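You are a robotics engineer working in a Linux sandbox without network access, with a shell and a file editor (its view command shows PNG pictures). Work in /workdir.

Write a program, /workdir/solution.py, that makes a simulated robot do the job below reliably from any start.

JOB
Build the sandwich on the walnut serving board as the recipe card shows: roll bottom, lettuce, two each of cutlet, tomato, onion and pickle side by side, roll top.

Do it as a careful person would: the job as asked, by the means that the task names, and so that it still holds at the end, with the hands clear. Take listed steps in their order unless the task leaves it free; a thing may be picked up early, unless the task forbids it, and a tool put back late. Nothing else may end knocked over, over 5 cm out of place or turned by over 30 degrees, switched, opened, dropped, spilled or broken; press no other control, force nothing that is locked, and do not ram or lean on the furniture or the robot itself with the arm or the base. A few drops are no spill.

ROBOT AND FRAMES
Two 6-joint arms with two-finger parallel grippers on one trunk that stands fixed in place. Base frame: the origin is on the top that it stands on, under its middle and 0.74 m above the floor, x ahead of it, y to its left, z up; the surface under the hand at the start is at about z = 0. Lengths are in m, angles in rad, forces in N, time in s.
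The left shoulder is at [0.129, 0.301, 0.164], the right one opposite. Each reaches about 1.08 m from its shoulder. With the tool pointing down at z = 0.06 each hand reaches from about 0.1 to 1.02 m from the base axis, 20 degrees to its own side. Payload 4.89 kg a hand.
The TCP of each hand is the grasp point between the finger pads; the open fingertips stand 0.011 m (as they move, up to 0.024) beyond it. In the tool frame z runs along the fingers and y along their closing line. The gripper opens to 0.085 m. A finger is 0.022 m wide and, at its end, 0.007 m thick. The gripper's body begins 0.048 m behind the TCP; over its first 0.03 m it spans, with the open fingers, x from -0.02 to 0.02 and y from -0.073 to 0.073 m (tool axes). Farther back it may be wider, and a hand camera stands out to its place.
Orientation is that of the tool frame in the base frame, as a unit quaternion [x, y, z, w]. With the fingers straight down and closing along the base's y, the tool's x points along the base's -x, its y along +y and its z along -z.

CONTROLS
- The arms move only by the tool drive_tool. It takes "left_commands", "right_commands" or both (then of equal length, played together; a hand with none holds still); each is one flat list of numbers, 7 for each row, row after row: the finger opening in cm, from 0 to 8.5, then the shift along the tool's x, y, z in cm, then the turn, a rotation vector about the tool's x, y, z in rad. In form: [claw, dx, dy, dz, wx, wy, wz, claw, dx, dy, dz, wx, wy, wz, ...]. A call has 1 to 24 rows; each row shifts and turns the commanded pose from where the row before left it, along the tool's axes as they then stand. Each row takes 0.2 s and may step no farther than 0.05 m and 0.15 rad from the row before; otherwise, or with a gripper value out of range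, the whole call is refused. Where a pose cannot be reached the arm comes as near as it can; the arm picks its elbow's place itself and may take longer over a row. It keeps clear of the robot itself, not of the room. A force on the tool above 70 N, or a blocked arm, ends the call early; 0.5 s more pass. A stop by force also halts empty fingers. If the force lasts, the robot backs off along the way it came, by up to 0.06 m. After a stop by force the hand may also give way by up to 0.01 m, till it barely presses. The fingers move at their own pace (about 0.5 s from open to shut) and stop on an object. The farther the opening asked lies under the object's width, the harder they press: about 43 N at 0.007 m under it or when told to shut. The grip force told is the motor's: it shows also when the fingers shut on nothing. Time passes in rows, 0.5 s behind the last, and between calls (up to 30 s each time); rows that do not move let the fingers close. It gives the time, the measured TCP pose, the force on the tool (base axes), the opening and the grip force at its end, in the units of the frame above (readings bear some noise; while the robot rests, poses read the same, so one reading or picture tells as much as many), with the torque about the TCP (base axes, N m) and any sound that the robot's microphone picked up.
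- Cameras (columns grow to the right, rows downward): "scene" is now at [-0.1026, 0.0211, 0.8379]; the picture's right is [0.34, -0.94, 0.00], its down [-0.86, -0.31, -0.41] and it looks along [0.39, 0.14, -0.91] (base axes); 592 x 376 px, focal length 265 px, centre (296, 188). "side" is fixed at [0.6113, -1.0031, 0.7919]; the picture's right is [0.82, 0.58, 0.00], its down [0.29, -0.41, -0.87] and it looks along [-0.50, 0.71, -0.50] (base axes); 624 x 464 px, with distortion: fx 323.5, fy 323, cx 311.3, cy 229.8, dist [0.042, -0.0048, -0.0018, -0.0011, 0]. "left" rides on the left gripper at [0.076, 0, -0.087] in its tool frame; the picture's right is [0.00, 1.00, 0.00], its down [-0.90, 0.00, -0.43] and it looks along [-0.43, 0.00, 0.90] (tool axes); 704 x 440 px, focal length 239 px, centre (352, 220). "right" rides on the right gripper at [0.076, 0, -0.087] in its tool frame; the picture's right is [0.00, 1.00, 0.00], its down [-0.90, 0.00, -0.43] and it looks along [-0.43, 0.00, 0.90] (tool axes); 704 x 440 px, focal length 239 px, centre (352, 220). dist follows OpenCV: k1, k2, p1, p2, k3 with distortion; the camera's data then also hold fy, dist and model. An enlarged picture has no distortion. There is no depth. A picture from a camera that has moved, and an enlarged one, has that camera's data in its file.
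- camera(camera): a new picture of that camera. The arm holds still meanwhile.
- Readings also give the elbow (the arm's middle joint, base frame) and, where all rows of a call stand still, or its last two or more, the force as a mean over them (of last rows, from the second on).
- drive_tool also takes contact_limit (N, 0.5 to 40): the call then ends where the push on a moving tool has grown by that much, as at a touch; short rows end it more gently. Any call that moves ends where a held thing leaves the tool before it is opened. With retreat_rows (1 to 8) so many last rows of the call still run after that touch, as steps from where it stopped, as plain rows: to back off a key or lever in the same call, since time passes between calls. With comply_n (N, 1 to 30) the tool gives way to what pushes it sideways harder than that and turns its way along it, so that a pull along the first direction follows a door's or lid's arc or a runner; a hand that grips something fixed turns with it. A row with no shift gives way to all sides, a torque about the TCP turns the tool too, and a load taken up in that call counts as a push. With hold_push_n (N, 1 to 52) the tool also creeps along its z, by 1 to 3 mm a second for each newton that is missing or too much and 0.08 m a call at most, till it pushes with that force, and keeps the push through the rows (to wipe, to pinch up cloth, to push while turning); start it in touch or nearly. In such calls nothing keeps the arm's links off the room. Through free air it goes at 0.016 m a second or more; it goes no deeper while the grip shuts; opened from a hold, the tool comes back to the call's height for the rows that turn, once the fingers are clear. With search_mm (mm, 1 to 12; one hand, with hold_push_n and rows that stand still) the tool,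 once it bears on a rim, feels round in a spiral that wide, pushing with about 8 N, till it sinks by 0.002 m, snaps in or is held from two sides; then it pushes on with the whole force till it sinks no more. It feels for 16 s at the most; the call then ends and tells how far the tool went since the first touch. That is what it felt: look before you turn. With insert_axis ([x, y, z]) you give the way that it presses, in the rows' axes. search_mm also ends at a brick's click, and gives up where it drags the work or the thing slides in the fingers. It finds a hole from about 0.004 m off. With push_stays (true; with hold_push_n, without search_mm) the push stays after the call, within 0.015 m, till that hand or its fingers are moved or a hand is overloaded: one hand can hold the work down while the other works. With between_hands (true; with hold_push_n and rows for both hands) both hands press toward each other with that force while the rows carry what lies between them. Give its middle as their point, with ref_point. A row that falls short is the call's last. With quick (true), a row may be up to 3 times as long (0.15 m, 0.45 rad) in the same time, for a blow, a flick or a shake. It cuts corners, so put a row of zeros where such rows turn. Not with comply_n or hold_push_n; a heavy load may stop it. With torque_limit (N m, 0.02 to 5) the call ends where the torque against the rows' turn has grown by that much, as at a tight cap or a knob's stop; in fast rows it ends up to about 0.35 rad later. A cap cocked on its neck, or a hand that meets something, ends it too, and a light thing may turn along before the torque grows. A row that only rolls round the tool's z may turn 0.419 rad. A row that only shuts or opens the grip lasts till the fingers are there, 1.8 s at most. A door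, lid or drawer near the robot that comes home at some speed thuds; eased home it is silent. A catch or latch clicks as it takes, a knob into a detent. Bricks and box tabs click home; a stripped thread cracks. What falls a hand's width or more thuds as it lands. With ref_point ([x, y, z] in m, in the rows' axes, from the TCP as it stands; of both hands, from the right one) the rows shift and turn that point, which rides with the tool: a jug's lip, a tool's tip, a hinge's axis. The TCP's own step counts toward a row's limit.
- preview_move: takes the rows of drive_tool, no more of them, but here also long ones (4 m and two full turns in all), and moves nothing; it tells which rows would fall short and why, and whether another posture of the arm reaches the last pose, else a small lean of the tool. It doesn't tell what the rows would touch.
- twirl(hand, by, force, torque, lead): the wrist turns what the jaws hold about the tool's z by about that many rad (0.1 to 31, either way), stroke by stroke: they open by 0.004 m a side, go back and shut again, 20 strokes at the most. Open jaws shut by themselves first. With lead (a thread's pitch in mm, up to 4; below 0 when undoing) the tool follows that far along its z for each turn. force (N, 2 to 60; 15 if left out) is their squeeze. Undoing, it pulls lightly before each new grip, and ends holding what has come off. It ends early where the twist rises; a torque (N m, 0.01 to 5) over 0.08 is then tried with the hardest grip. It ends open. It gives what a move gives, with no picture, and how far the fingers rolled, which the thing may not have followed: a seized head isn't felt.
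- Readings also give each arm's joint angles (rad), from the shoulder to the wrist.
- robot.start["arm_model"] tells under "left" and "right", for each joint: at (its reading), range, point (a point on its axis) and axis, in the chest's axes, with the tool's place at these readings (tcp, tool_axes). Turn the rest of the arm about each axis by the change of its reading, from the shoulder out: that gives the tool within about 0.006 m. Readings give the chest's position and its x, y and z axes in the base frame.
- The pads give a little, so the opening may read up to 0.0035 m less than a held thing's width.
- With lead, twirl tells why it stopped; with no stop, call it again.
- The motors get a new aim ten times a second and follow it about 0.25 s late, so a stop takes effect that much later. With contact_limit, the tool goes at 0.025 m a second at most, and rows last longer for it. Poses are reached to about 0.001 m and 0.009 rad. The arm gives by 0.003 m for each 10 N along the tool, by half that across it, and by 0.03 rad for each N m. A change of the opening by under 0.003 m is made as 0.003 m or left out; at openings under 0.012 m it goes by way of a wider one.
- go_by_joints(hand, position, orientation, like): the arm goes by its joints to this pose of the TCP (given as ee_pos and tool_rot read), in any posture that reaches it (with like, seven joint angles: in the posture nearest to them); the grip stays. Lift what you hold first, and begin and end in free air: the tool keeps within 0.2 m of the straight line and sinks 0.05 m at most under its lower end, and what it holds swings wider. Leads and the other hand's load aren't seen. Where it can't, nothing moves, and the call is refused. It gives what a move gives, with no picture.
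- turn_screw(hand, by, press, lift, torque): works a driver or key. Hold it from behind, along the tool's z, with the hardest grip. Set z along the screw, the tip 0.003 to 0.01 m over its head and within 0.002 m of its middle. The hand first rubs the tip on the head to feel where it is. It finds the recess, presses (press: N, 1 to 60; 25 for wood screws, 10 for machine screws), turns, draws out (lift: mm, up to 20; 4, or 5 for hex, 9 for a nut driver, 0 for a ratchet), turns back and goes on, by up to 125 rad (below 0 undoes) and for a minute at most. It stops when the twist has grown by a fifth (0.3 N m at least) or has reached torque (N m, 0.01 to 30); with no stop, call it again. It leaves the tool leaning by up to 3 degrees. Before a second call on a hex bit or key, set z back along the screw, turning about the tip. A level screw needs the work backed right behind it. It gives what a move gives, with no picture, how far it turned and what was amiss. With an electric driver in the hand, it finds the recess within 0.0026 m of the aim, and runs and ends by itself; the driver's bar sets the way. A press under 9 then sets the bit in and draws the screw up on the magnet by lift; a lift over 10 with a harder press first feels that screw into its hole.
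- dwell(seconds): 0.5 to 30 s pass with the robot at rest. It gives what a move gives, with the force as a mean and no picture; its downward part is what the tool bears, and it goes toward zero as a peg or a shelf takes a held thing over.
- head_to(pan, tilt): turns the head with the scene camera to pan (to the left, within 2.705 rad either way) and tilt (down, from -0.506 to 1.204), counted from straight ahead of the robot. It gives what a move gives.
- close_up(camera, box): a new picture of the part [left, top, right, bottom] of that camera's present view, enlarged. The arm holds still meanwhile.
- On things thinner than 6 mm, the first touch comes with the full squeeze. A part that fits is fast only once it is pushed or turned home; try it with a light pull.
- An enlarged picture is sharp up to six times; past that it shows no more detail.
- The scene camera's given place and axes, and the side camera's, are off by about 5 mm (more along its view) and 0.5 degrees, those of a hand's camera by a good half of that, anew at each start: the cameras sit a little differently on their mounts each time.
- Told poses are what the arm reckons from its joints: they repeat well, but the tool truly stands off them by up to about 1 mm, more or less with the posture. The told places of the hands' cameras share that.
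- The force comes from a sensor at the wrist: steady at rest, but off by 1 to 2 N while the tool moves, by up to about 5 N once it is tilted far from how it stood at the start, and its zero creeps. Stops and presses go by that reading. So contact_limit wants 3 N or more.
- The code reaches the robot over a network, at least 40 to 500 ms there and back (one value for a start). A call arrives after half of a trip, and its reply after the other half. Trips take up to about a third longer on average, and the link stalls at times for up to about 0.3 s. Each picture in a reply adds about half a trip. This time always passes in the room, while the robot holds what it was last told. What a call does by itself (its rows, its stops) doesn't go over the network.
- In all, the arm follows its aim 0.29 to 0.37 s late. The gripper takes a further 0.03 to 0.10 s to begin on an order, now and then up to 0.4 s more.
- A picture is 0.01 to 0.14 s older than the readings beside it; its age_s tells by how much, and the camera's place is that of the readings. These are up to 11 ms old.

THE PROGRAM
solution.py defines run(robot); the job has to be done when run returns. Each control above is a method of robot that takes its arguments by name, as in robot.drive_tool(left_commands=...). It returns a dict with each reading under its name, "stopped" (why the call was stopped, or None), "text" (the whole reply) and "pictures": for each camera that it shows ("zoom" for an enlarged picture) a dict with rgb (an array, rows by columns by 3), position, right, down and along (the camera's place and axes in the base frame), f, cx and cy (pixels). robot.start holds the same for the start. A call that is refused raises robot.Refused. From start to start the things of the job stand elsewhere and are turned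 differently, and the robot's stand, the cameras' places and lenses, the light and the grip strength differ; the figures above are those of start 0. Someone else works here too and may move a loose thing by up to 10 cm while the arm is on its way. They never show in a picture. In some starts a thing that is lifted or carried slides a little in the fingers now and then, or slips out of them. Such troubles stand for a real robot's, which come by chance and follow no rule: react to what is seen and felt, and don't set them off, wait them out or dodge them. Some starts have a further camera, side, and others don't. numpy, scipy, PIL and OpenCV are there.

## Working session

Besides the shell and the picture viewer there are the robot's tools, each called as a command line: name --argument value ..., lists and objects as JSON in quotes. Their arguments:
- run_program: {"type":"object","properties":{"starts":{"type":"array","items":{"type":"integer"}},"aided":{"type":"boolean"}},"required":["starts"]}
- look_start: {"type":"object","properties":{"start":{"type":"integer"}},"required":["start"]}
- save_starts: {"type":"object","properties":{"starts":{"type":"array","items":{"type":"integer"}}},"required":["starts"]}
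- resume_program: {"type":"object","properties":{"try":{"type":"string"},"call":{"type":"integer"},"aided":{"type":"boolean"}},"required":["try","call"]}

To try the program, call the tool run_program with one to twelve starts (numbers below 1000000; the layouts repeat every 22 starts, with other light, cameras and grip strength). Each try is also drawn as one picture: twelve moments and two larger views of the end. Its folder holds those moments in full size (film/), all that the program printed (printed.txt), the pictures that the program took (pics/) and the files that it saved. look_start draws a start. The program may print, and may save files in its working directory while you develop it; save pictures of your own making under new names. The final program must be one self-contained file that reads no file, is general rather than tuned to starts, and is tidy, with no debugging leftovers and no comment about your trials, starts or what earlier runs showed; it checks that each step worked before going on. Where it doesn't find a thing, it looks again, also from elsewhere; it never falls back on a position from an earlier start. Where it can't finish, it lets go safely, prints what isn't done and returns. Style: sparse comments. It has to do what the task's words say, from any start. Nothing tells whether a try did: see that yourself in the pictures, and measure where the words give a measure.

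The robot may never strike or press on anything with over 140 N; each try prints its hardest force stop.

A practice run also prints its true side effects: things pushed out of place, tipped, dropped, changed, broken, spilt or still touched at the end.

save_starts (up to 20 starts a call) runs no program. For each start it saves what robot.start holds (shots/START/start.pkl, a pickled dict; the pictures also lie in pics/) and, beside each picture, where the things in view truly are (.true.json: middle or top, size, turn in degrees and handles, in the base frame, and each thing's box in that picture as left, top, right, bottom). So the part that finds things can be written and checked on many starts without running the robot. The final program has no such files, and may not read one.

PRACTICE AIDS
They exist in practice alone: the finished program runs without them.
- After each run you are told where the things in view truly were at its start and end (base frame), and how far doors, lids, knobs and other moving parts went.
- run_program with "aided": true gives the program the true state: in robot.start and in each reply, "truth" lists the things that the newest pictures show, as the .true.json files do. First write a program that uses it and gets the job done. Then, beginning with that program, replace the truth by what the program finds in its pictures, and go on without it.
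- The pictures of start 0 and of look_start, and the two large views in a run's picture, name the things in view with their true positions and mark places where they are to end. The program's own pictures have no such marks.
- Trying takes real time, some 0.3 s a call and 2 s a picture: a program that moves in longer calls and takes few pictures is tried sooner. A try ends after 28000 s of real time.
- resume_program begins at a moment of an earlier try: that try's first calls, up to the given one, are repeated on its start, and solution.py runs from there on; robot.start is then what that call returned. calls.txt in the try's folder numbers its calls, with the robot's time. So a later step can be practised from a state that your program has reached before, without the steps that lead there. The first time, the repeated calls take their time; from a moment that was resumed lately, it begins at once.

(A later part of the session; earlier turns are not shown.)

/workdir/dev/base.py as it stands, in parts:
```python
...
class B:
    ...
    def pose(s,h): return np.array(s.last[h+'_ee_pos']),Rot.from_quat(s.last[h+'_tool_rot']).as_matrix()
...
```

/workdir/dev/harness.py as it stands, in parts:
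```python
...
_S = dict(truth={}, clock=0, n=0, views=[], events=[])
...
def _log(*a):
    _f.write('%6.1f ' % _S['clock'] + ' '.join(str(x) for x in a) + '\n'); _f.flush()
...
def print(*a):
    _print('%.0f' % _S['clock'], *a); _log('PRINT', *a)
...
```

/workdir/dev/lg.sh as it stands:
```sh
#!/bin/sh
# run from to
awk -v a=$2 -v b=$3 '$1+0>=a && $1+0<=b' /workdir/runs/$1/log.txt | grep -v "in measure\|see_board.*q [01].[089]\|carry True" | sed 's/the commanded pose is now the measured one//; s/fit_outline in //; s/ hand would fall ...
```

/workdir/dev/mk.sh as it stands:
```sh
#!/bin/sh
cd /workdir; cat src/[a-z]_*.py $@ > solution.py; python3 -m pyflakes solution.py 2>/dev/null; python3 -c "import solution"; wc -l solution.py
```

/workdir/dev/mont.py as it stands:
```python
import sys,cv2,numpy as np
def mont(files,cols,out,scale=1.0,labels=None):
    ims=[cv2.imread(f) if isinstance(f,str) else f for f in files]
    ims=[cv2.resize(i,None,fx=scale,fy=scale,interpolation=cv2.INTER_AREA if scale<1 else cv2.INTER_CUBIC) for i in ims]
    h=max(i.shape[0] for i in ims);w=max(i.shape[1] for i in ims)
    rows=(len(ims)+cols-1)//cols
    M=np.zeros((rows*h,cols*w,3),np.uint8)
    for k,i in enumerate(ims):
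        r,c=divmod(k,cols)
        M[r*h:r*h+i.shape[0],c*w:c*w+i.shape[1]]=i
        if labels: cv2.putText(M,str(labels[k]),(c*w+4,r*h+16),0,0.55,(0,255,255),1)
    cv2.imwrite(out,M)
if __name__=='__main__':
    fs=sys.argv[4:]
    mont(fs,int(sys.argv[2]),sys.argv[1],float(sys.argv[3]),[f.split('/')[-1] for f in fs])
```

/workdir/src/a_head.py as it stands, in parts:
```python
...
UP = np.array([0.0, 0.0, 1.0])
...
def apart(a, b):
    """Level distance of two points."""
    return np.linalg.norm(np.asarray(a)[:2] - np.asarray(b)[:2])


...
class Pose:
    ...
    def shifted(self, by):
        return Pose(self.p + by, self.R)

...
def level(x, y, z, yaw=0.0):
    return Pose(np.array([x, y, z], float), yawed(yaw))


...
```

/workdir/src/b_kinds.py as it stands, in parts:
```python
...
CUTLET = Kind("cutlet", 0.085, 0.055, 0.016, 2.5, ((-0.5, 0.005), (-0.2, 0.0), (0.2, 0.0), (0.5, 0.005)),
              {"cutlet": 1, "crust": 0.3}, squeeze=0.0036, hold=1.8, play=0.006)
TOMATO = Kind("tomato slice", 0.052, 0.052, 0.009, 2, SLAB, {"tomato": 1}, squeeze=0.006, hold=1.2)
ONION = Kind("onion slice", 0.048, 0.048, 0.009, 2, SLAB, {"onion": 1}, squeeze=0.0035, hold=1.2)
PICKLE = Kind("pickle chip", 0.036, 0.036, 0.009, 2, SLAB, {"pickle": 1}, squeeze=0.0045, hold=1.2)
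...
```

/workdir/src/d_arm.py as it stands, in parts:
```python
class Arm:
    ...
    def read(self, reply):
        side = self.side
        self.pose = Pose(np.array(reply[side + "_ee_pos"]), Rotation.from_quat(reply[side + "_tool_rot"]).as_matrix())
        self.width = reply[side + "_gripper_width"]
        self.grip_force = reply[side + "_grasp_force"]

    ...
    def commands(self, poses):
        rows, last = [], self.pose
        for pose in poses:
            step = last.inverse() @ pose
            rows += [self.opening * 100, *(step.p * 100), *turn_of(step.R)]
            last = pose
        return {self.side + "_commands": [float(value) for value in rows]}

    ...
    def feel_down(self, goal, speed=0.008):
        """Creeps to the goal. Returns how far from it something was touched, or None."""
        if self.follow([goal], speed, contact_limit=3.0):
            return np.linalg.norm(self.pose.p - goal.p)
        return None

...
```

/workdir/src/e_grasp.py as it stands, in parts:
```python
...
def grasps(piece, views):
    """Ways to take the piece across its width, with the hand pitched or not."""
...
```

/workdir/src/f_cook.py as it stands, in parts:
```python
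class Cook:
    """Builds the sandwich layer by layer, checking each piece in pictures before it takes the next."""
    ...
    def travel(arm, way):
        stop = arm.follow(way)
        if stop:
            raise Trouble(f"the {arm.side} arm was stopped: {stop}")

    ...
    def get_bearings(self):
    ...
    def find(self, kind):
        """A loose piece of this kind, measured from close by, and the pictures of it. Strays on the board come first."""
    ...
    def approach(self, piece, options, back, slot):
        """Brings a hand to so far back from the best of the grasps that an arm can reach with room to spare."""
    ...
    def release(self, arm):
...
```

```bash
cd /workdir && dev/lg.sh 025_start20 140 470 200 | grep -v "check_layer \[\|preview"
```

```text
 140.1    set_opening 0.0850 -> 0.0851 force 0.10 fz -0.1
 142.1 check_layer call 69 lettuce leaf 
 150.3    check_layer empty [] misses [5.4]
 150.3 find call 74 cutlet
 165.8    measure in inspect [26, 24] cutlet [205. 144.  16.] yaw 166 tilt 27.6 q 1.00 | err [-0.5 -0.6 -0.5] dyaw -2.0 true tilt 27
 165.8 free call 83   
 171.4    approach left open 0.014 cost -0.47 tool tilt 0 twist 0.13 at [0.2047 0.1407 0.0482]
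 175.7   STOP call 87 stopped in row 9 (left hand): the force on the tool changed by as much as was asked; the commanded pose now lies on the row's line, as far along as the tool got
 175.7    feel_down touch 11.8 off [-0.2 -0.3 11.8]
 179.8   push: clock: 179.8 | left_ee_pos: [0.1848, 0.1063, 0.0414] | left_tool_rot: [0.259, 0.966, 0.004, 0.0] | left_ft_force: [0.2, 0.4, 1.1] | left_moment: [-0.04, 0.07, 0.02] | left_gripper_width
 181.2    set_opening 0.0240 -> 0.0244 force 0.00 fz 1.2
 183.1 find call 90 cutlet
 188.9    measure in inspect [28, 30] cutlet [207. 135.  14.] yaw 162 tilt 19.8 q 1.00 | err [-0.3 -0.1 -0.9] dyaw -1.4 true tilt 20
 188.9 free call 97   
 195.5    approach left open 0.014 cost -0.15 tool tilt 0 twist -1.42 at [0.2058 0.1323 0.0462]
 199.6   STOP call 101 stopped in row 9 (left hand): the force on the tool changed by as much as was asked; the commanded pose now lies on the row's line, as far along as the tool got
 199.6    feel_down touch 11.2 off [-0.2  0.  11.2]
 203.8   push: clock: 203.8 | left_ee_pos: [0.1863, 0.0981, 0.0376] | left_tool_rot: [0.866, 0.499, 0.002, 0.001] | left_ft_force: [0.5, 1.3, 0.4] | left_moment: [-0.17, 0.09, 0.02] | left_gripper_wid
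 205.2    set_opening 0.0240 -> 0.0240 force 0.10 fz 0.4
 207.1 find call 104 cutlet
 213.5    measure in inspect [32, 34] cutlet [207. 133.  14.] yaw 163 tilt 18.8 q 1.00 | err [-0.5  0.5 -1. ] dyaw -1.2 true tilt 19
 213.5 free call 111   
 221.7    approach left open 0.014 cost -0.06 tool tilt 0 twist 1.72 at [0.2058 0.131  0.0461]
 225.9   STOP call 115 stopped in row 9 (left hand): the force on the tool changed by as much as was asked; the commanded pose now lies on the row's line, as far along as the tool got
 225.9    feel_down touch 10.5 off [-0.5 -0.7 10.5]
 230.1   push: clock: 230.1 | left_ee_pos: [0.1858, 0.0956, 0.0396] | left_tool_rot: [-0.499, 0.867, 0.0, 0.001] | left_ft_force: [-0.4, 2.4, 2.8] | left_moment: [-0.09, -0.07, -0.01] | left_gripper_w
 231.4    set_opening 0.0240 -> 0.0235 force 0.00 fz 2.1
 233.4 find call 118 cutlet
 241.7    spot_near 36 cutlet [191. 106.  14.] 0.7
 241.7    measure in inspect [36, 38] cutlet [200. 121.   8.] yaw 167 tilt 0.0 q 1.00 | err [0.2 0.1 0. ] dyaw -1.4 true tilt 0
 241.7 pick call 125   
 248.1    approach left open 0.071 cost 1.51 tool tilt 0 twist 0.48 at [0.2002 0.1211 0.0232]
 248.1    pick [39] cutlet [201. 121.   8.] yaw 166 tilt 0.0 q 0.97 | err [ 1.1 -0.   0. ] dyaw -1.6 true tilt 0
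 253.9   STOP call 130 stopped in row 14 (left hand): the force on the tool changed by as much as was asked; the commanded pose now lies on the row's line, as far along as the tool got
 253.9    feel_down touch 5.8 off [0.1 0.1 5.8]
 253.9 PRINT Trying again: a finger met something beside the cutlet.
 253.9 let_go call 130
 255.2    set_opening 0.0810 -> 0.0812 force 0.10 fz 0.1
 257.1 check_layer call 132 cutlet 
 262.7    check_layer empty [-0.0445, 0.0445] misses []
 262.7 find call 137 cutlet
 269.6    measure in inspect [43, 45] cutlet [201. 121.   8.] yaw 166 tilt 0.0 q 1.00 | err [ 0.5 -0.2  0. ] dyaw -1.6 true tilt 0
 269.6 free call 144   
 278.2    approach left open 0.014 cost 0.84 tool tilt 0 twist -2.43 at [0.2005 0.1208 0.0406]
 284.1   STOP call 148 stopped in row 18 (left hand): the force on the tool changed by as much as was asked; the commanded pose now lies on the row's line, as far along as the tool got
 284.1    feel_down touch 5.5 off [-0.2  0.6  5.5]
 288.3   push: clock: 288.3 | left_ee_pos: [0.2006, 0.0813, 0.0398] | left_tool_rot: [1.0, -0.003, -0.001, -0.001] | left_ft_force: [0.6, 3.3, 4.1] | left_moment: [-0.2, -0.02, 0.02] | left_gripper_wi
 290.0    set_opening 0.0240 -> 0.0235 force 0.00 fz 0.1
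 291.9 find call 151 cutlet
 300.9    measure in inspect [47, 49] cutlet [201.  82.   8.] yaw 166 tilt 0.0 q 1.00 | err [-0.1  0.1  0. ] dyaw -1.6 true tilt 0
 300.9 pick call 158   
 306.0    approach left open 0.071 cost 0.15 tool tilt 0 twist 0.56 at [0.2009 0.0821 0.0232]
 306.0    pick [50] cutlet [201.  82.   8.] yaw 167 tilt 0.0 q 0.98 | err [0.2 0.4 0. ] dyaw -1.3 true tilt 0
 312.7    feel_down touch None off [ 0.7 -0.2  0.1]
 314.0    set_opening 0.0514 -> 0.0528 force 2.50 fz 0.8
 315.8 place call 165 
 320.1    check_load [51] cutlet [346.  43.  65.] yaw 90 tilt 2.2 q 1.00 | err [-0.1  0.2  0.1] dyaw -0.9 true tilt 0
 325.4    feel_down touch None off [ 0.  -0.3 -0. ]
 326.8    set_opening 0.0710 -> 0.0713 force 0.10 fz 0.3
 328.8 check_layer call 172 cutlet 
 334.9    check_layer empty [-0.0445] misses [0.8]
 334.9 find call 177 cutlet
 341.9    measure in inspect [55, 57] cutlet [410. 182.  19.] yaw 7 tilt 20.5 q 1.00 | err [ 0.3 -0.2 -0.6] dyaw -2.7 true tilt 21
 341.9 pick call 184   
 346.8    approach left open 0.071 cost 0.03 tool tilt 20 twist 0.33 at [0.4156 0.1824 0.0336]
 346.8    pick [58] cutlet [410. 182.  20.] yaw 7 tilt 20.5 q 0.99 | err [-0.1 -0.1 -0.5] dyaw -2.6 true tilt 21
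 353.5    feel_down touch None off [ 0.2  0.1 -0.3]
 354.9    set_opening 0.0514 -> 0.0528 force 2.50 fz 1.6
 356.8 place call 191 
 361.0   STOP call 193 stopped in row 15 (left hand): the held thing left the tool; 
 361.0 PRINT Trying again: the cutlet slipped from the fingers.
 361.0 let_go call 194
 363.0    set_opening 0.0614 -> 0.0612 force 0.10 fz 0.7
 365.0 check_layer call 196 cutlet 
 370.8    check_layer empty [-0.0445] misses [1.6]
 370.8 find call 201 cutlet
 378.3    spot_near 65 cutlet [386.  69.  24.] 0.48
 378.3    measure in inspect [65, 63] None
 387.5    spot_near 67 cutlet [410. 182.  19.] None
 387.5    spot_near 69 cutlet [410. 182.  19.] None
 463.2 PRINT Stopped: no loose cutlet was found.
 463.2 stand_back call 253
 467.2 PRINT Not done: cutlet, tomato slice, onion slice, pickle chip, roll top.
 467.2 real 473 cpu 39 calls 255
```

```bash
cd /workdir && python3 dev/slips.py 012 013 017 020 025 | grep -v "^0.*SLIP$" | cut -c1-220
```

```text
012_start1    # 5 t 230.4 tomato slice side  0.0 along  0.0 z 0.004 tool  0 ['0.0483  5.90'] | lift row 1;  
012_start1    # 7 t 314.6 onion slice  side  0.0 along  0.0 z 0.004 tool 24 ['0.0445  21.00'] | lift row 1;  
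012_start10   # 3 t 128.6 cutlet       side  0.0 along  0.0 z 0.020 tool  0 ['0.0514  0.10', '0.0588  0.00', '0.0525  0.00', '0.0595  0.10', '0.0497  4.10'] | lift row 1; lift row 1;  
012_start10   # 5 t 210.2 tomato slice side  0.0 along  0.0 z 0.004 tool  0 ['0.0469  2.70'] | lift row 1;  
012_start10   # 6 t 243.5 tomato slice side  0.0 along  0.0 z 0.004 tool  0 ['0.0473  1.20'] | lift row 1;  
012_start10   #10 t 391.0 pickle chip  side  0.0 along  0.0 z 0.004 tool  0 ['0.0325  2.00'] | lift row 1;  
012_start11   # 4 t 163.5 cutlet       side  0.0 along  0.0 z 0.021 tool  8 ['0.0528  2.60'] | lift row 1;  
012_start11   #10 t 378.1 pickle chip  side  0.0 along  0.0 z 0.004 tool  0 ['0.0336  0.00', '0.0405  0.00', '0.0308  2.80'] | lift row 1;  
012_start12   # 5 t 264.7 cutlet       side 11.8 along 17.2 z 0.018 tool 21 ['0.0524  3.60'] |  
012_start12   # 8 t 474.6 tomato slice side  0.0 along  0.0 z 0.004 tool 24 ['0.0472  2.00'] | lift row 1;  
012_start15   # 4 t 199.8 cutlet       side  0.0 along  0.0 z 0.008 tool  0 ['0.0520  0.00', '0.0588  0.00', '0.0508  1.80'] | lift row 1;  
012_start15   # 5 t 246.7 tomato slice side  0.0 along  0.0 z 0.004 tool  0 ['0.0472  5.30'] | lift row 1;  
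012_start19   # 5 t 254.4 tomato slice side  0.0 along  0.0 z 0.010 tool  0 ['0.0467  3.00'] | lift row 1;  
012_start2    # 3 t 129.2 cutlet       side  9.3 along  6.9 z 0.015 tool 19 ['0.0528  3.30'] |  
012_start2    # 5 t 198.2 tomato slice side  0.0 along  0.0 z 0.004 tool  0 ['0.0473  1.60'] | lift row 1;  
012_start20   # 5 t 243.2 cutlet       side 22.8 along  0.9 z 0.016 tool 16 ['0.0524  2.30'] |  
012_start4    # 4 t 189.1 cutlet       side  0.6 along 20.5 z 0.020 tool 21 ['0.0517  0.00', '0.0596  0.10', '0.0500  4.90'] | lift row 1;  
012_start4    # 6 t 268.1 tomato slice side  0.0 along  0.0 z 0.010 tool 16 ['0.0463  1.70'] | lift row 1;  
012_start5    # 3 t 174.3 cutlet       side  5.3 along 12.6 z 0.015 tool  6 ['0.0524  3.80'] |  
012_start5    # 6 t 307.5 tomato slice side  0.0 along  0.0 z 0.004 tool  0 ['0.0476  5.60'] | lift row 1;  
012_start7    # 6 t 235.7 tomato slice side  0.0 along  0.0 z 0.004 tool  0 ['0.0476  4.90'] | lift row 1;  
012_start7    # 7 t 304.5 onion slice  side  0.0 along  0.0 z 0.004 tool 32 ['0.0460  1.70'] | lift row 1;  
012_start7    #10 t 404.0 pickle chip  side  0.0 along  0.0 z 0.004 tool  0 ['0.0332  0.00', '0.0404  0.10', '0.0308  1.30'] | lift row 1; lift row 1;  
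013_start42   # 1 t  47.8 cutlet       side 28.8 along  0.3 z 0.017 tool 16 ['0.0515  0.90', '0.0595  0.10', '0.0512  2.00'] |  
013_start64   # 1 t  48.2 cutlet       side 28.1 along  0.4 z 0.017 tool 16 ['0.0519  1.90', '0.0612  0.00'] |  
013_start64   # 2 t  72.8 cutlet       side 24.7 along  0.9 z 0.015 tool 16 ['0.0519  1.50', '0.0589  0.00', '0.0511  2.20', '0.0601  0.10'] | lift row 1;  
013_start64   # 3 t 100.4 cutlet       side 23.3 along  0.7 z 0.015 tool 16 ['0.0515  1.70', '0.0597  0.00', '0.0511  1.80'] | lift row 1;  
013_start86   # 1 t  44.4 cutlet       side 27.5 along  0.7 z 0.016 tool 16 ['0.0521  0.90', '0.0589  0.00', '0.0513  1.30', '0.0593  0.10', '0.0513  2.90', '0.0593  0.10'] | lift row 1; lift row 4;  
013_start86   # 2 t  71.6 cutlet       side 23.2 along  0.6 z 0.016 tool 16 ['0.0521  1.60', '0.0589  0.10', '0.0517  3.10', '0.0600  0.00'] | lift row 4;  
013_start86   # 3 t  96.4 cutlet       side 23.4 along  0.2 z 0.015 tool 16 ['0.0524  1.20', '0.0597  0.10', '0.0521  2.50', '0.0604  0.00'] | lift row 1; lift row 3;  
017_start0    # 3 t 223.9 cutlet       side  0.0 along  0.0 z 0.022 tool  8 ['0.0523  3.40'] | lift row 1;  
017_start5    # 3 t 257.3 cutlet       side  5.5 along 12.5 z 0.015 tool  6 ['0.0524  4.30'] |  
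020_start108  # 3 t 205.3 cutlet       side  0.0 along  0.0 z 0.008 tool  0 ['0.0528  3.30'] | lift row 1;  
020_start15   # 4 t 224.6 cutlet       side 17.3 along  0.2 z 0.015 tool 17 ['0.0516  0.30', '0.0588  0.00', '0.0508  0.00', '0.0588  0.30', '0.0488  0.10', '0.0588  0.10', '0.0476  0.00'] | lift row 1;  the fingers didn
020_start15   # 6 t 337.6 cutlet       side  0.0 along  0.0 z 0.008 tool  0 ['0.0540  0.20', '0.0592  0.00', '0.0508  2.30'] | lift row 1;  
020_start16   # 4 t 183.7 cutlet       side 10.1 along 10.2 z 0.015 tool 14 ['0.0524  3.20'] |  
020_start18   #11 t 399.4 pickle chip  side  0.0 along  0.0 z 0.004 tool 16 ['0.0324  0.10', '0.0403  0.10', '0.0305  1.10', '0.0401  0.00', '0.0293  2.00'] | lift row 1;  
020_start19   # 5 t 236.0 tomato slice side  0.0 along  0.0 z 0.010 tool  0 ['0.0467  3.40'] | lift row 2;  
020_start21   # 4 t 194.0 cutlet       side  0.0 along  0.0 z 0.021 tool  0 ['0.0528  2.70'] | lift row 1;  
020_start26   # 3 t 169.4 cutlet       side  0.4 along 11.9 z 0.015 tool 12 ['0.0528  2.90'] | lift row 1;  
020_start26   # 5 t 261.2 tomato slice side  0.0 along  0.0 z 0.010 tool  0 ['0.0477  0.50', '0.0560  0.10', '0.0451  2.10'] | lift row 1;  
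020_start26   # 6 t 304.3 tomato slice side  0.0 along  0.0 z 0.010 tool 16 ['0.0467  2.20'] | lift row 1;  
020_start34   # 5 t 238.0 cutlet       side 12.6 along 16.6 z 0.018 tool 21 ['0.0525  2.40'] |  
020_start47   # 4 t 238.1 cutlet       side 12.1 along 18.9 z 0.019 tool 37 ['0.0528  4.10'] |  
020_start50   # 3 t 163.6 cutlet       side  0.0 along  0.0 z 0.021 tool  0 ['0.0527  2.70'] | lift row 1;  
020_start50   # 4 t 201.6 cutlet       side  9.7 along 12.6 z 0.016 tool 16 ['0.0527  2.60'] |  
020_start50   #11 t 450.6 pickle chip  side  0.0 along  0.0 z 0.004 tool  0 ['0.0319  0.40', '0.0399  0.10', '0.0309  1.40'] | lift row 1;  
025_start15   # 5 t 239.0 cutlet       side  0.0 along  0.0 z 0.008 tool  0 ['0.0536  0.10', '0.0592  0.00', '0.0508  2.00'] | lift row 1;  
025_start15   # 6 t 284.4 tomato slice side  0.0 along  0.0 z 0.004 tool  0 ['0.0464  1.50'] | lift row 1;  
025_start15   # 9 t 421.9 onion slice  side  0.0 along  0.0 z 0.010 tool  0 ['0.0448  0.00', '0.0516  0.00', '0.0436  0.10', '0.0516  0.10', '0.0420  4.10'] | lift row 1;  
025_start15   #11 t 515.5 pickle chip  side  0.0 along  0.0 z 0.004 tool  0 ['0.0320  1.40'] | carry row 11;  
025_start36   # 4 t 165.1 cutlet       side 13.0 along 11.7 z 0.017 tool 18 ['0.0521  4.60'] |  
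025_start36   # 5 t 196.9 tomato slice side  0.0 along  0.0 z 0.004 tool  0 ['0.0473  0.90', '0.0561  0.10', '0.0433  4.60'] | lift row 1;  
tomato slice 52 [1.2 1.5 2.1 3.9 5.9]
pickle chip 47 [1.3 1.3 1.9 2.2 2.8]
onion slice 54 [ 1.7  2.8  3.5  4.3 21. ]
lettuce leaf 46 [0.  0.  0.1 0.2 4. ]
roll bottom 33 [1.9 2.1 2.5 3.  3.2]
cutlet 72 [0.  1.8 3.1 4.1 4.9]
roll top 23 [1.6 1.7 2.2 2.9 3.1]
```

```bash
cd /workdir && python3 dev/lib.py 025_start15 74 76 77 78 79 80; python3 - <<'EOF'
import re,glob,collections
import numpy as np
D=collections.defaultdict(list)
for f in sorted(glob.glob('runs/0[12]*/log.txt')):
    L=open(f).read().split('\n'); kind=None; first=False
    for i,l in enumerate(L):
        m=re.search(r'fit_outline in pick \[\d+\] ([a-z ]+) \[',l)
        if m: kind=m.group(1); first=True
        m=re.search(r'set_opening ([\d.]+) -> ([\d.]+) force ([\d.]+)',l)
        if m and first:
            first=False; D[kind].append((f[5:-8],float(m.group(1)),float(m.group(2)),float(m.group(3)),'STOP' in L[i-1] and 'left the' in L[i-1]))
for k in ('onion slice','pickle chip','tomato slice','cutlet'):
    print(k)
    for tgt in sorted(set(r[1] for r in D[k])):
        rs=[r for r in D[k] if r[1]==tgt]
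        print('  ',tgt,len(rs),'width',np.percentile([r[2] for r in rs],[0,10,50,90,100]).round(4),'force',np.percentile([r[3] for r in rs],[0,10,50,90,100]).round(1),'stops',sum(r[4] for r in rs))
print(sorted((r[2],r[3]) for r in D['onion slice'] if r[1]==0.0445))
EOF
```

```text
onion slice
   0.0445 74 width [0.0445 0.0455 0.046  0.0461 0.0477] force [ 0.   2.6  3.4  4.3 21. ] stops 2
   0.074 2 width [0.074  0.074  0.0741 0.0742 0.0742] force [0.  0.  0.  0.1 0.1] stops 0
pickle chip
   0.0315 64 width [0.0313 0.0318 0.032  0.0324 0.0336] force [0.  1.3 1.9 2.3 3.1] stops 8
   0.062 2 width [0.0624 0.0624 0.0624 0.0624 0.0624] force [0.  0.  0.  0.1 0.1] stops 0
tomato slice
   0.046 74 width [0.0447 0.0463 0.0468 0.0475 0.0493] force [0.5 1.5 2.1 3.9 7.7] stops 17
   0.078 2 width [0.0779 0.0779 0.0782 0.0784 0.0784] force [0. 0. 0. 0. 0.] stops 0
cutlet
   0.0514 75 width [0.0514 0.0519 0.0524 0.0528 0.054 ] force [0.  0.9 2.9 4.  4.6] stops 12
   0.052 24 width [0.0496 0.0521 0.0531 0.0533 0.0544] force [ 0.   0.8  1.8  2.9 17.6] stops 4
   0.081 5 width [0.0807 0.0809 0.0812 0.0814 0.0816] force [0.  0.  0.1 0.1 0.1] stops 0
[(0.0445, 21.0), (0.0448, 0.0), (0.0448, 5.6), (0.0451, 5.3), (0.0452, 3.5), (0.0454, 3.2), (0.0454, 4.3), (0.0455, 3.5), (0.0456, 2.7), (0.0456, 2.9), (0.0456, 2.9), (0.0456, 3.0), (0.0456, 3.0), (0.0456, 3.1), (0.0456, 3.1), (0.0456, 3.1), (0.0456, 3.4), (0.0456, 3.4), (0.0456, 3.5), (0.0456, 3.6), (0.0456, 3.6), (0.0456, 3.7), (0.0456, 3.7), (0.0456, 3.7), (0.0456, 3.8), (0.0456, 3.8), (0.0456, 3.8), (0.0456, 3.8), (0.0456, 3.9), (0.0456, 3.9), (0.0456, 3.9), (0.0456, 3.9), (0.0456, 4.3), (0.0456, 4.3), (0.0456, 4.4), (0.0458, 4.5), (0.046, 1.7), (0.046, 2.3), (0.046, 2.6), (0.046, 2.6), (0.046, 2.8), (0.046, 2.9), (0.046, 2.9), (0.046,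 2.9), (0.046, 2.9), (0.046, 2.9), (0.046, 3.0), (0.046, 3.1), (0.046, 3.1), (0.046, 3.2), (0.046, 3.2), (0.046, 3.2), (0.046, 3.3), (0.046, 3.3), (0.046, 3.4), (0.046, 3.7), (0.046, 3.7), (0.046, 3.7), (0.046, 4.0), (0.046, 4.1), (0.046, 4.3), (0.0461, 2.3), (0.0461, 2.7), (0.0461, 2.8), (0.0461, 2.9), (0.0461, 3.4), (0.0461, 3.5), (0.0461, 3.5), (0.0461, 3.7), (0.0461, 3.9), (0.0461, 4.1), (0.0461, 4.9), (0.0472, 0.0), (0.0477, 0.2)]
```

View /workdir/dev/m1.png

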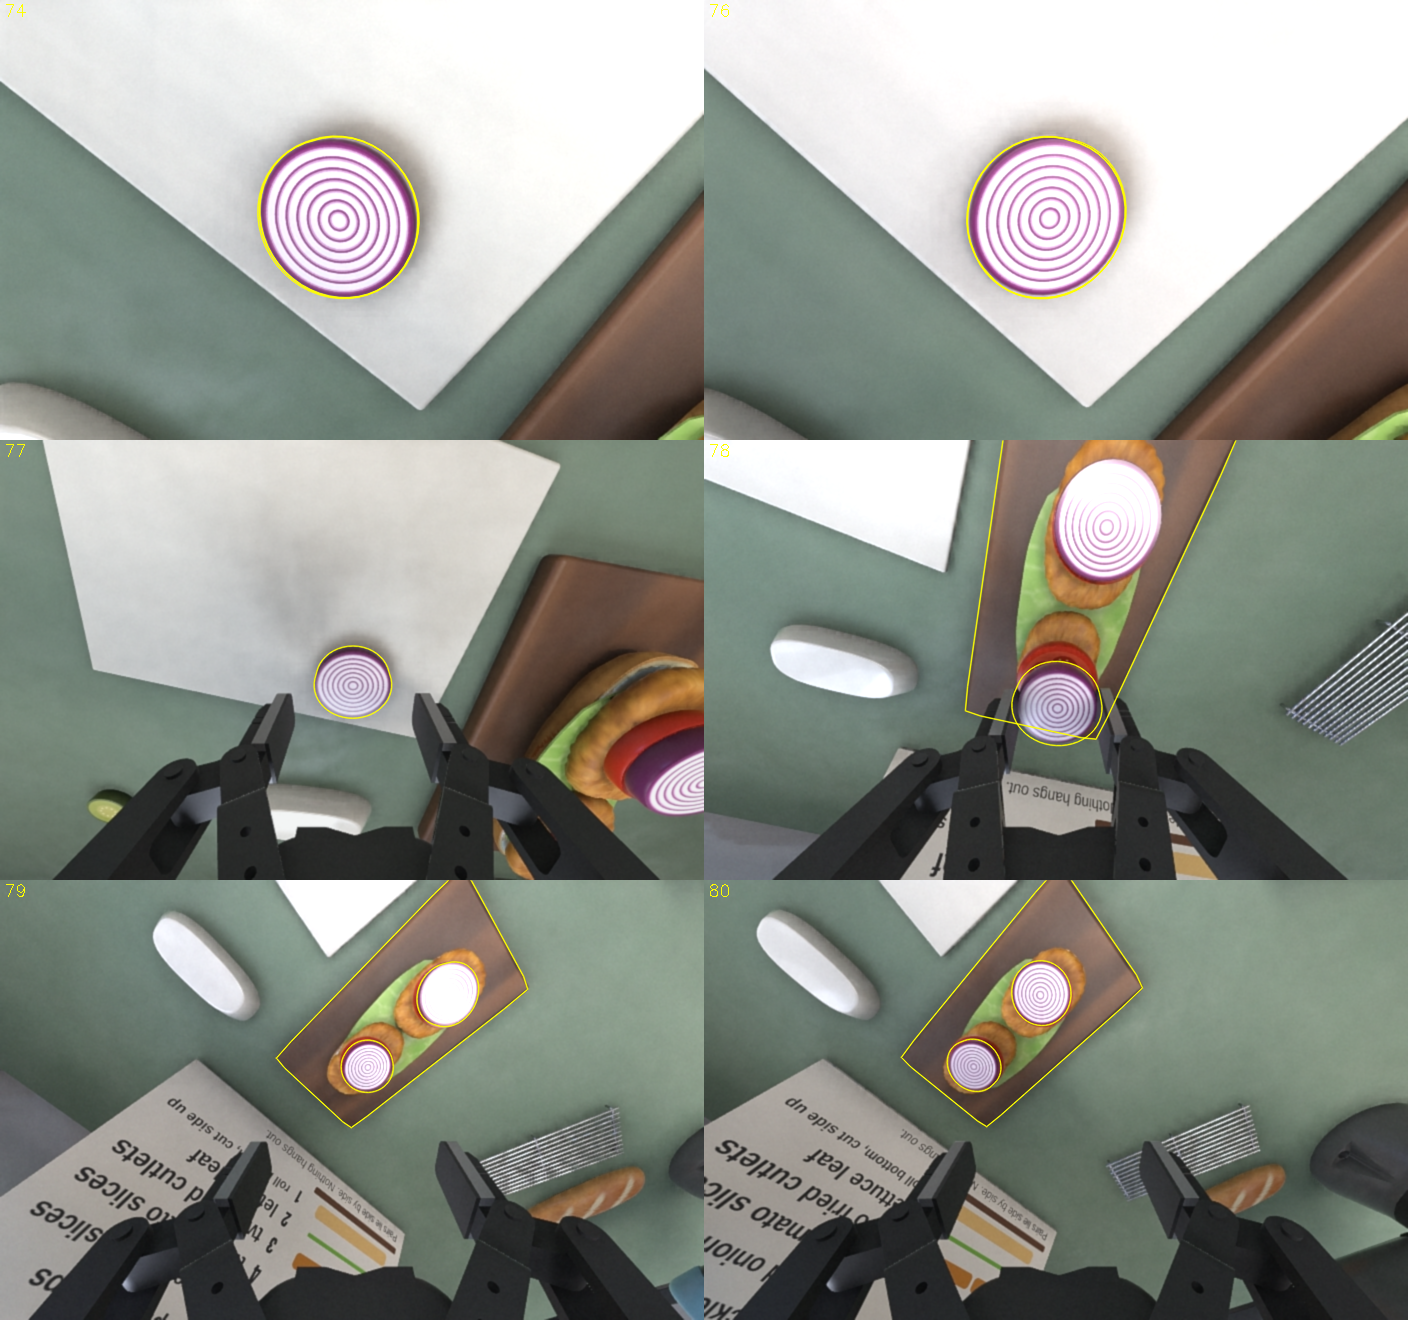

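```bash
cd /workdir && python3 dev/lib.py 025_start20 60 61 63 65; cat dev/lib.py; grep -A12 " 365.0 check_layer" runs/025_start20/log.txt | cut -c1-200
```

```text
import sys,glob,os,pickle,json,time
sys.path.insert(0,'/workdir/dev')
from mont import mont
PARTS=sorted(glob.glob('/workdir/src/[a-z]_*.py'))
for _p in PARTS: exec(compile(open(_p).read(),_p,'exec'),globals())
KN={'roll bottom':ROLL_BOTTOM,'roll top':ROLL_TOP,'lettuce leaf':LETTUCE,'fried cutlet':CUTLET,'tomato slice':TOMATO,'red onion slice':ONION,'pickle chip':PICKLE,'walnut serving board':BOARD}
KK={k.name:k for k in KN.values()}; TN={k.name:n for n,k in KN.items()}
def tpose(t):
    if 'yaw' not in t:
        c=np.array(t.get('own_corners') or t['corners'])[:,:2]; c=c-c.mean(0); d=np.linalg.svd(c)[2][0]; return level(*t['centre'],np.arctan2(d[1],d[0]))
    return level(*t['centre'],np.radians(t['yaw']+(90 if t['name']=='fried cutlet' else 0)))
class Run:
    def __init__(s,run):
        s.run=run=glob.glob(run)[0]; L=pickle.load(open(run+'/log.pkl','rb')); s.V={v['n']:v for v in L['views']}; s.events=L['events']
        s.files=[f for f in sorted(glob.glob(run+'/pics/*.png'),key=lambda f:int(os.path.basename(f).split('_')[0])) if not os.path.basename(f).startswith('000')]
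    def pic(s,n):
        f=s.files[n-1]; c=json.load(open(f[:-4]+'.json')); p={k:(np.array(v) if isinstance(v,list) else v) for k,v in c.items()}
        p['rgb']=cv2.imread(f)[:,:,::-1].copy(); return p
    def view(s,n,dm=0):
        v=s.V[n]; w=View(s.pic(n),Pose(*v['seat']),v['mount']+dm,v['opening'],v['gain']); w.truth=v['truth']; w.n=n; return w
def unpk(p): return None if p is None else Piece(KK[p[0]],Pose(p[1],p[2]),p[3])
def truth_of(piece,truth):
    ts=[t for t in truth if t['name']==TN[piece.kind.name]]
    return min(ts,key=lambda t:np.linalg.norm(np.array(t['centre'])-piece.pose.p)) if ts else None
def bgr(view): return np.clip(view.rgb[:,:,::-1]*1.15,0,255).astype(np.uint8).copy()
def draw(im,view,piece,col=(0,255,255)):
    uv=view.project(piece.points); cv2.polylines(im,[(uv[ConvexHull(uv).vertices]*16).astype(np.int32)],True,col,1,cv2.LINE_AA,4)
def show(run,ns,cols=2,scale=1.0,out='/workdir/dev/m1.png',plain=False):
    R=Run(run) if isinstance(run,str) else run; ims=[]
    for n in ns:
        v=R.view(n); im=bgr(v)
        if not plain:
            for e in R.events:
                if n in e['views'] and e['r']: draw(im,v,unpk(e['r']),(0,255,255) if e['r'][3]>.5 else (0,0,255))
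        ims.append(im)
    mont(ims,cols,out,scale,list(ns))
if __name__=='__main__': show('/workdir/runs/'+sys.argv[1],[int(a) for a in sys.argv[2:]],2 if len(sys.argv)<9 else 3,1.0 if len(sys.argv)<9 else .75)
 365.0 check_layer call 196 cutlet 
 370.8    fit_outline in see_board [60, 61] serving board [349.  -1.   8.] yaw 90 tilt 0.0 q 0.99 | err [-0.6 -0.5  0. ] dyaw -0.0 true tilt 0
 370.8    fit_outline in check_layer [60, 61] cutlet [353. -51.  38.] yaw 78 tilt 9.6 q 0.18 | err [  6.7 -94.5  -6.6] dyaw -14.3 true tilt 0
 370.8    fit_outline in check_layer [60, 61] cutlet [346.  43.  45.] yaw 91 tilt 2.0 q 0.78 | err [ 0.3 -0.4 -0.2] dyaw -1.4 true tilt 0
 370.8    check_layer empty [-0.0445] misses [1.6]
 370.8 find call 201 cutlet
 378.3    spot_near 65 cutlet [386.  69.  24.] 0.48
 378.3    fit_outline in measure [65, 63] cutlet [373.  67.  21.] yaw 105 tilt 11.2 q 0.21 | err [ -9.4  -2.1 -19. ] dyaw -2.8 true tilt 61
 378.3    measure in inspect [65, 63] None
 387.5    spot_near 67 cutlet [410. 182.  19.] None
 387.5    spot_near 69 cutlet [410. 182.  19.] None
 463.2 PRINT Stopped: no loose cutlet was found.
 463.2 stand_back call 253
```

View /workdir/dev/m1.png

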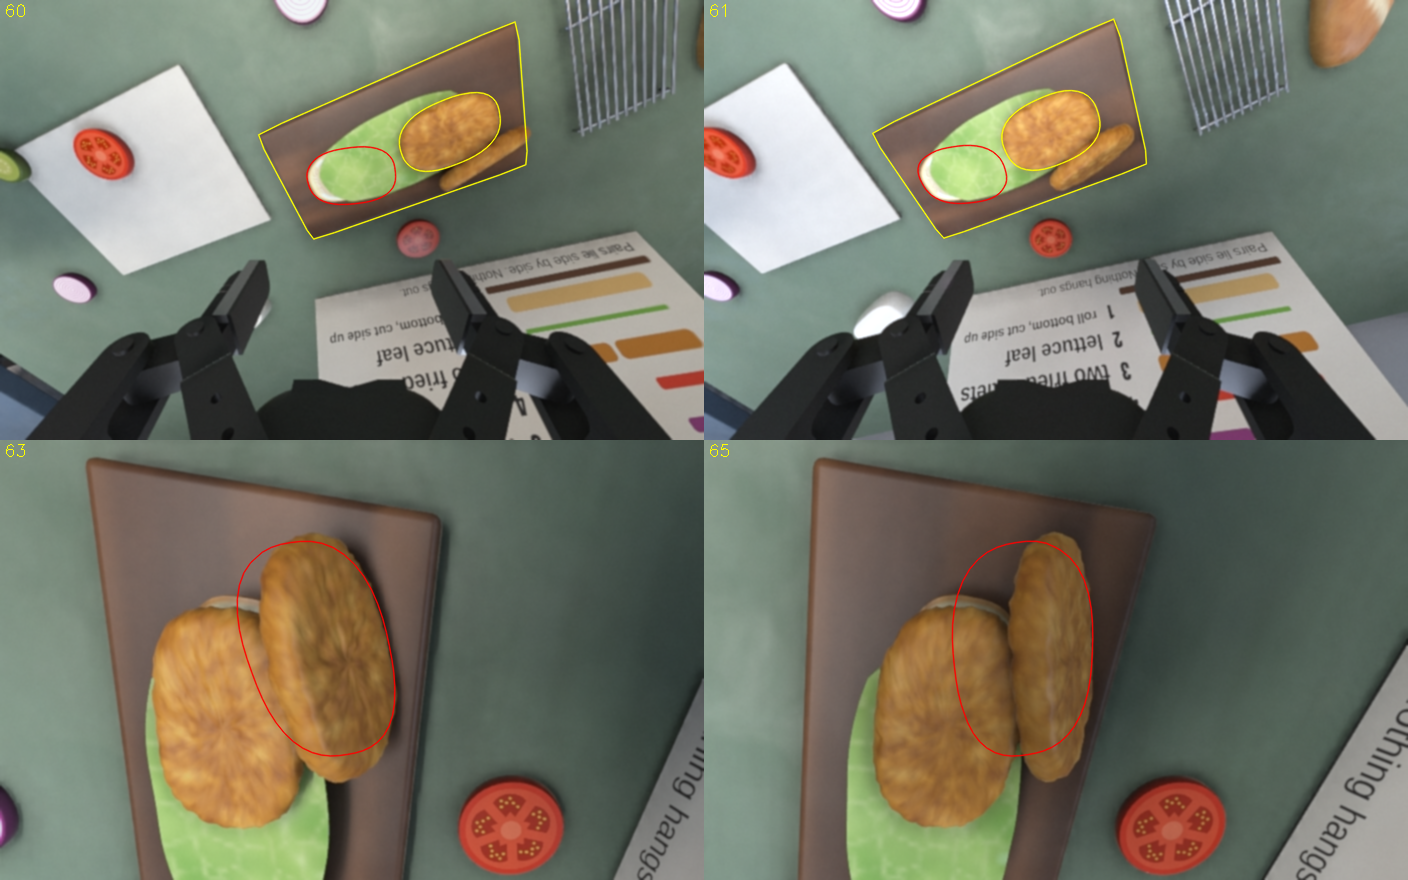

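```bash
cd /workdir && cat > dev/exp5.py <<'EOF'

import random
def _exp(robot):
    cook = Cook(robot); cook.get_bearings()
    rng = random.Random(1); seen = []
    for kind, mode in [(ONION, 'fast'), (ONION, 'slow'), (TOMATO, 'slow'), (TOMATO, 'fast'), (PICKLE, 'fast'), (PICKLE, 'slow'), (CUTLET, 'slow'), (CUTLET, 'fast')]:
        cook.sightings = [s for s in cook.sightings if all(apart(s.pose.p, p) > 0.04 for p in seen)]
        try:
            piece, views = cook.find(kind)
            if any(apart(piece.pose.p, p) < 0.03 for p in seen) or piece.pose.tilt > 0.1: seen.append(piece.pose.p); continue
            seen.append(piece.pose.p)
            arm, g = cook.approach(piece, grasps(piece, views), UP * (kind.height + 0.014), piece)
        except Trouble as t:
            print(t); continue
        cook.travel(arm, [g.pose.shifted(UP * 0.015)]); arm.feel_down(g.pose)
        out = []
        target = kind.width - kind.squeeze
        for i in range(40 if kind is ONION else 20):
            goal = g.pose @ level(rng.uniform(-.001, .001), rng.uniform(-.0015, .0015), rng.uniform(-.0005, .0005))
            arm.opening = g.opening
            arm.read(robot.drive_tool(**arm.commands([arm.pose, goal, goal])))
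            steps = [target] if mode == 'fast' else [target + 0.0031 * n for n in (3, 2, 1, 0)]
            t0 = _S['clock']
            rep = robot.drive_tool(**{arm.side + '_commands': [float(v) for s in steps for v in (s * 100, 0, 0, 0, 0, 0, 0)]}); arm.read(rep)
            out.append('%.1f/%.1f%s' % (arm.width * 1000, arm.grip_force, '!' + rep['stopped'].split()[3] if rep['stopped'] else ''))
            if mode == 'fast' and rep['stopped']: pass
            arm.opening = g.opening; dt = _S['clock'] - t0
            arm.read(robot.drive_tool(**arm.commands([arm.pose])))
        _log('RESULT', kind.name, mode, 'dt %.1f' % dt, piece.pose.p.round(3), ' '.join(out))
        cook.release(arm)
_real_run = _exp
EOF
dev/mk.sh dev/harness.py dev/exp5.py; rm -f log.txt
```

```text
1412 solution.py
```

run_program --starts '[15,1,7,10]' --aided true

```text
start 15: the program ran to its end; ended at 1237 s after 739 calls; force stops 0; side effects: hero cutlet0 broken; hero onion1 broken; hero pickle0 broken; hero pickle1 broken; picture: runs/026_start15/film.png
truly, at the start (base frame, m): roll bottom middle [0.415, 0.493, 0.01], turned 164.0 degrees; lettuce leaf middle [0.481, -0.178, 0.019], its own corners [[0.447, -0.121, 0.017], [0.458, -0.237, 0.018], [0.513, -0.232, 0.018], [0.504, -0.117, 0.017]], 100% lying open; fried cutlet middle [0.255, 0.232, 0.021], turned 82.0 degrees; fried cutlet middle [0.485, 0.178, 0.008], turned 179.0 degrees; tomato slice middle [0.248, -0.153, 0.011], turned -90.0 degrees; tomato slice middle [0.336, 0.113, 0.005], turned -77.0 degrees; red onion slice middle [0.148, 0.036, 0.005], turned 23.0 degrees; red onion slice middle [0.338, -0.175, 0.011], turned -173.0 degrees; pickle chip middle [0.121, -0.277, 0.005], turned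 179.0 degrees; pickle chip middle [0.52, -0.347, 0.005], turned 147.0 degrees; roll top middle [0.26, 0.387, 0.013], turned 1.0 degrees; walnut serving board middle [0.356, -0.019, 0.008], turned 6.0 degrees; upturned relish dish middle [0.481, -0.178, 0.01], turned -85.0 degrees; recipe card middle [0.644, 0.092, 0.133], turned -85.0 degrees; small draining rack middle [0.285, 0.263, 0.007], turned -97.0 degrees; white prep mat middle [0.29, -0.225, 0.003], turned -90.0 degrees
truly, at the end (base frame, m): roll bottom middle [0.415, 0.493, 0.01], turned 164.0 degrees; lettuce leaf middle [0.481, -0.178, 0.019], its own corners [[0.447, -0.121, 0.017], [0.458, -0.237, 0.018], [0.513, -0.232, 0.018], [0.504, -0.117, 0.017]], 100% lying open; fried cutlet middle [0.256, 0.234, 0.021], turned 81.0 degrees; fried cutlet middle [0.466, 0.272, 0.008], turned -174.0 degrees; tomato slice middle [0.248, -0.154, 0.011], turned -87.0 degrees; tomato slice middle [0.337, 0.112, 0.005], turned -72.0 degrees; red onion slice middle [0.148, 0.038, 0.005], turned 18.0 degrees; red onion slice middle [0.338, -0.176, 0.011], turned -174.0 degrees; pickle chip middle [0.118, -0.279, 0.005], turned 177.0 degrees; pickle chip middle [0.52, -0.346, 0.005], turned 153.0 degrees; roll top middle [0.26, 0.387, 0.013], turned 1.0 degrees; walnut serving board middle [0.356, -0.019, 0.008], turned 6.0 degrees; recipe card middle [0.644, 0.092, 0.133], turned -85.0 degrees; small draining rack middle [0.285, 0.263, 0.007], turned -97.0 degrees; upturned relish dish middle [0.481, -0.178, 0.01], turned -85.0 degrees

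start 1: the program ran to its end; ended at 1102 s after 738 calls; force stops 0; side effects: none; picture: runs/026_start1/film.png
truly, at the start (base frame, m): roll bottom middle [0.251, 0.513, 0.01], turned 2.0 degrees; lettuce leaf middle [0.487, -0.191, 0.019], its own corners [[0.481, -0.126, 0.017], [0.442, -0.235, 0.018], [0.493, -0.254, 0.018], [0.534, -0.145, 0.017]], 100% lying open; fried cutlet middle [0.212, 0.226, 0.021], turned -111.0 degrees; fried cutlet middle [0.478, 0.216, 0.008], turned 8.0 degrees; tomato slice middle [0.278, -0.277, 0.011], turned 179.0 degrees; tomato slice middle [0.195, 0.111, 0.005], turned 64.0 degrees; red onion slice middle [0.235, -0.385, 0.005], turned -167.0 degrees; red onion slice middle [0.492, 0.046, 0.005], turned -46.0 degrees; pickle chip middle [0.213, -0.008, 0.005], turned 140.0 degrees; pickle chip middle [0.341, -0.252, 0.011], turned -177.0 degrees; roll top middle [0.319, 0.385, 0.013], turned 4.0 degrees; walnut serving board middle [0.339, 0.043, 0.008], turned -94.0 degrees; upturned relish dish middle [0.487, -0.191, 0.01], turned -110.0 degrees; recipe card middle [0.65, 0.067, 0.133], turned -89.0 degrees; small draining rack middle [0.301, 0.264, 0.007], turned -88.0 degrees; white prep mat middle [0.29, -0.225, 0.003], turned -90.0 degrees
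truly, at the end (base frame, m): roll bottom middle [0.251, 0.513, 0.01], turned 2.0 degrees; lettuce leaf middle [0.487, -0.191, 0.019], its own corners [[0.481, -0.126, 0.017], [0.442, -0.235, 0.018], [0.493, -0.254, 0.018], [0.534, -0.145, 0.017]], 100% lying open; fried cutlet middle [0.212, 0.226, 0.021], turned -111.0 degrees; fried cutlet middle [0.477, 0.216, 0.008], turned 6.0 degrees; tomato slice middle [0.278, -0.277, 0.011], turned 171.0 degrees; tomato slice middle [0.195, 0.112, 0.005], turned 69.0 degrees; red onion slice middle [0.222, -0.384, 0.005], turned -167.0 degrees; red onion slice middle [0.493, 0.045, 0.005], turned -51.0 degrees; pickle chip middle [0.211, -0.007, 0.005], turned 144.0 degrees; pickle chip middle [0.341, -0.251, 0.011], turned -171.0 degrees; roll top middle [0.319, 0.385, 0.013], turned 4.0 degrees; walnut serving board middle [0.339, 0.043, 0.008], turned -94.0 degrees; small draining rack middle [0.301, 0.264, 0.007], turned -88.0 degrees; recipe card middle [0.65, 0.067, 0.133], turned -89.0 degrees; upturned relish dish middle [0.487, -0.191, 0.01], turned -110.0 degrees

start 7: the program ran to its end; ended at 915 s after 669 calls; force stops 0; side effects: none; picture: runs/026_start7/film.png
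truly, at the start (base frame, m): roll bottom middle [0.186, 0.626, 0.01], turned 95.0 degrees; lettuce leaf middle [0.425, -0.076, 0.019], its own corners [[0.384, -0.026, 0.017], [0.412, -0.138, 0.018], [0.465, -0.126, 0.018], [0.44, -0.013, 0.017]], 100% lying open; fried cutlet middle [0.268, 0.335, 0.021], turned -124.0 degrees; fried cutlet middle [0.391, 0.331, 0.021], turned 162.0 degrees; tomato slice middle [0.166, -0.049, 0.008], turned -34.0 degrees; tomato slice middle [0.471, 0.069, 0.005], turned -67.0 degrees; red onion slice middle [0.175, -0.322, 0.005], turned 89.0 degrees; red onion slice middle [0.212, 0.091, 0.005], turned 58.0 degrees; pickle chip middle [0.317, -0.19, 0.011], turned -168.0 degrees; pickle chip middle [0.071, -0.096, 0.005], turned -42.0 degrees; roll top middle [0.325, 0.463, 0.013], turned 0.0 degrees; walnut serving board middle [0.35, 0.15, 0.008], turned -90.0 degrees; upturned relish dish middle [0.425, -0.076, 0.01], turned -77.0 degrees; small draining rack middle [0.322, 0.361, 0.007], turned -94.0 degrees; recipe card middle [0.655, 0.113, 0.133], turned -87.0 degrees; white prep mat middle [0.256, -0.129, 0.003], turned -99.0 degrees
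truly, at the end (base frame, m): roll bottom middle [0.186, 0.626, 0.01], turned 95.0 degrees; lettuce leaf middle [0.425, -0.076, 0.019], its own corners [[0.384, -0.026, 0.017], [0.412, -0.138, 0.018], [0.465, -0.126, 0.018], [0.44, -0.013, 0.017]], 100% lying open; fried cutlet middle [0.269, 0.336, 0.021], turned -124.0 degrees; fried cutlet middle [0.39, 0.331, 0.021], turned 160.0 degrees; tomato slice middle [0.166, -0.049, 0.008], turned -34.0 degrees; tomato slice middle [0.47, 0.068, 0.005], turned -69.0 degrees; red onion slice middle [0.168, -0.323, 0.005], turned 89.0 degrees; red onion slice middle [0.212, 0.09, 0.005], turned 54.0 degrees; pickle chip middle [0.317, -0.189, 0.011], turned -172.0 degrees; pickle chip middle [0.069, -0.094, 0.005], turned -39.0 degrees; roll top middle [0.325, 0.463, 0.013], turned 0.0 degrees; walnut serving board middle [0.35, 0.15, 0.008], turned -90.0 degrees; small draining rack middle [0.322, 0.361, 0.007], turned -94.0 degrees; recipe card middle [0.655, 0.113, 0.133], turned -87.0 degrees; pepperoni pizza slice middle [0.11, -0.965, 0.01], turned -4.0 degrees; upturned relish dish middle [0.425, -0.076, 0.01], turned -77.0 degrees

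start 10: the program ran to its end; ended at 1056 s after 728 calls; force stops 0; side effects: none; picture: runs/026_start10/film.png
truly, at the start (base frame, m): roll bottom middle [0.361, 0.528, 0.01], turned 35.0 degrees; lettuce leaf middle [0.46, -0.179, 0.019], its own corners [[0.432, -0.12, 0.017], [0.432, -0.236, 0.018], [0.487, -0.236, 0.018], [0.489, -0.12, 0.017]], 100% lying open; fried cutlet middle [0.252, 0.201, 0.021], turned 150.0 degrees; fried cutlet middle [0.409, 0.255, 0.021], turned 99.0 degrees; tomato slice middle [0.156, 0.076, 0.005], turned -133.0 degrees; tomato slice middle [0.156, -0.024, 0.005], turned -59.0 degrees; red onion slice middle [0.237, -0.284, 0.011], turned -87.0 degrees; red onion slice middle [0.31, -0.185, 0.011], turned 36.0 degrees; pickle chip middle [0.059, -0.093, 0.005], turned 84.0 degrees; pickle chip middle [0.117, -0.236, 0.005], turned 44.0 degrees; roll top middle [0.312, 0.356, 0.013], turned -5.0 degrees; walnut serving board middle [0.334, 0.05, 0.008], turned -86.0 degrees; recipe card middle [0.63, 0.004, 0.133], turned -81.0 degrees; white prep mat middle [0.276, -0.219, 0.003], turned -89.0 degrees
truly, at the end (base frame, m): roll bottom middle [0.361, 0.528, 0.01], turned 35.0 degrees; lettuce leaf middle [0.46, -0.179, 0.019], its own corners [[0.432, -0.12, 0.017], [0.432, -0.236, 0.018], [0.487, -0.236, 0.018], [0.489, -0.12, 0.017]], 100% lying open; fried cutlet middle [0.249, 0.196, 0.017], turned 151.0 degrees; fried cutlet middle [0.407, 0.255, 0.021], turned 96.0 degrees; tomato slice middle [0.156, 0.077, 0.005], turned -129.0 degrees; tomato slice middle [0.156, -0.026, 0.005], turned -58.0 degrees; red onion slice middle [0.293, -0.294, 0.011], turned -87.0 degrees; red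 onion slice middle [0.308, -0.185, 0.011], turned 38.0 degrees; pickle chip middle [0.058, -0.093, 0.005], turned 84.0 degrees; pickle chip middle [0.115, -0.237, 0.005], turned 50.0 degrees; roll top middle [0.312, 0.356, 0.013], turned -5.0 degrees; walnut serving board middle [0.336, 0.048, 0.008], turned -86.0 degrees; small draining rack middle [0.309, 0.257, 0.007], turned -87.0 degrees; recipe card middle [0.63, 0.004, 0.133], turned -81.0 degrees; upturned relish dish middle [0.46, -0.179, 0.01], turned -90.0 degrees
```

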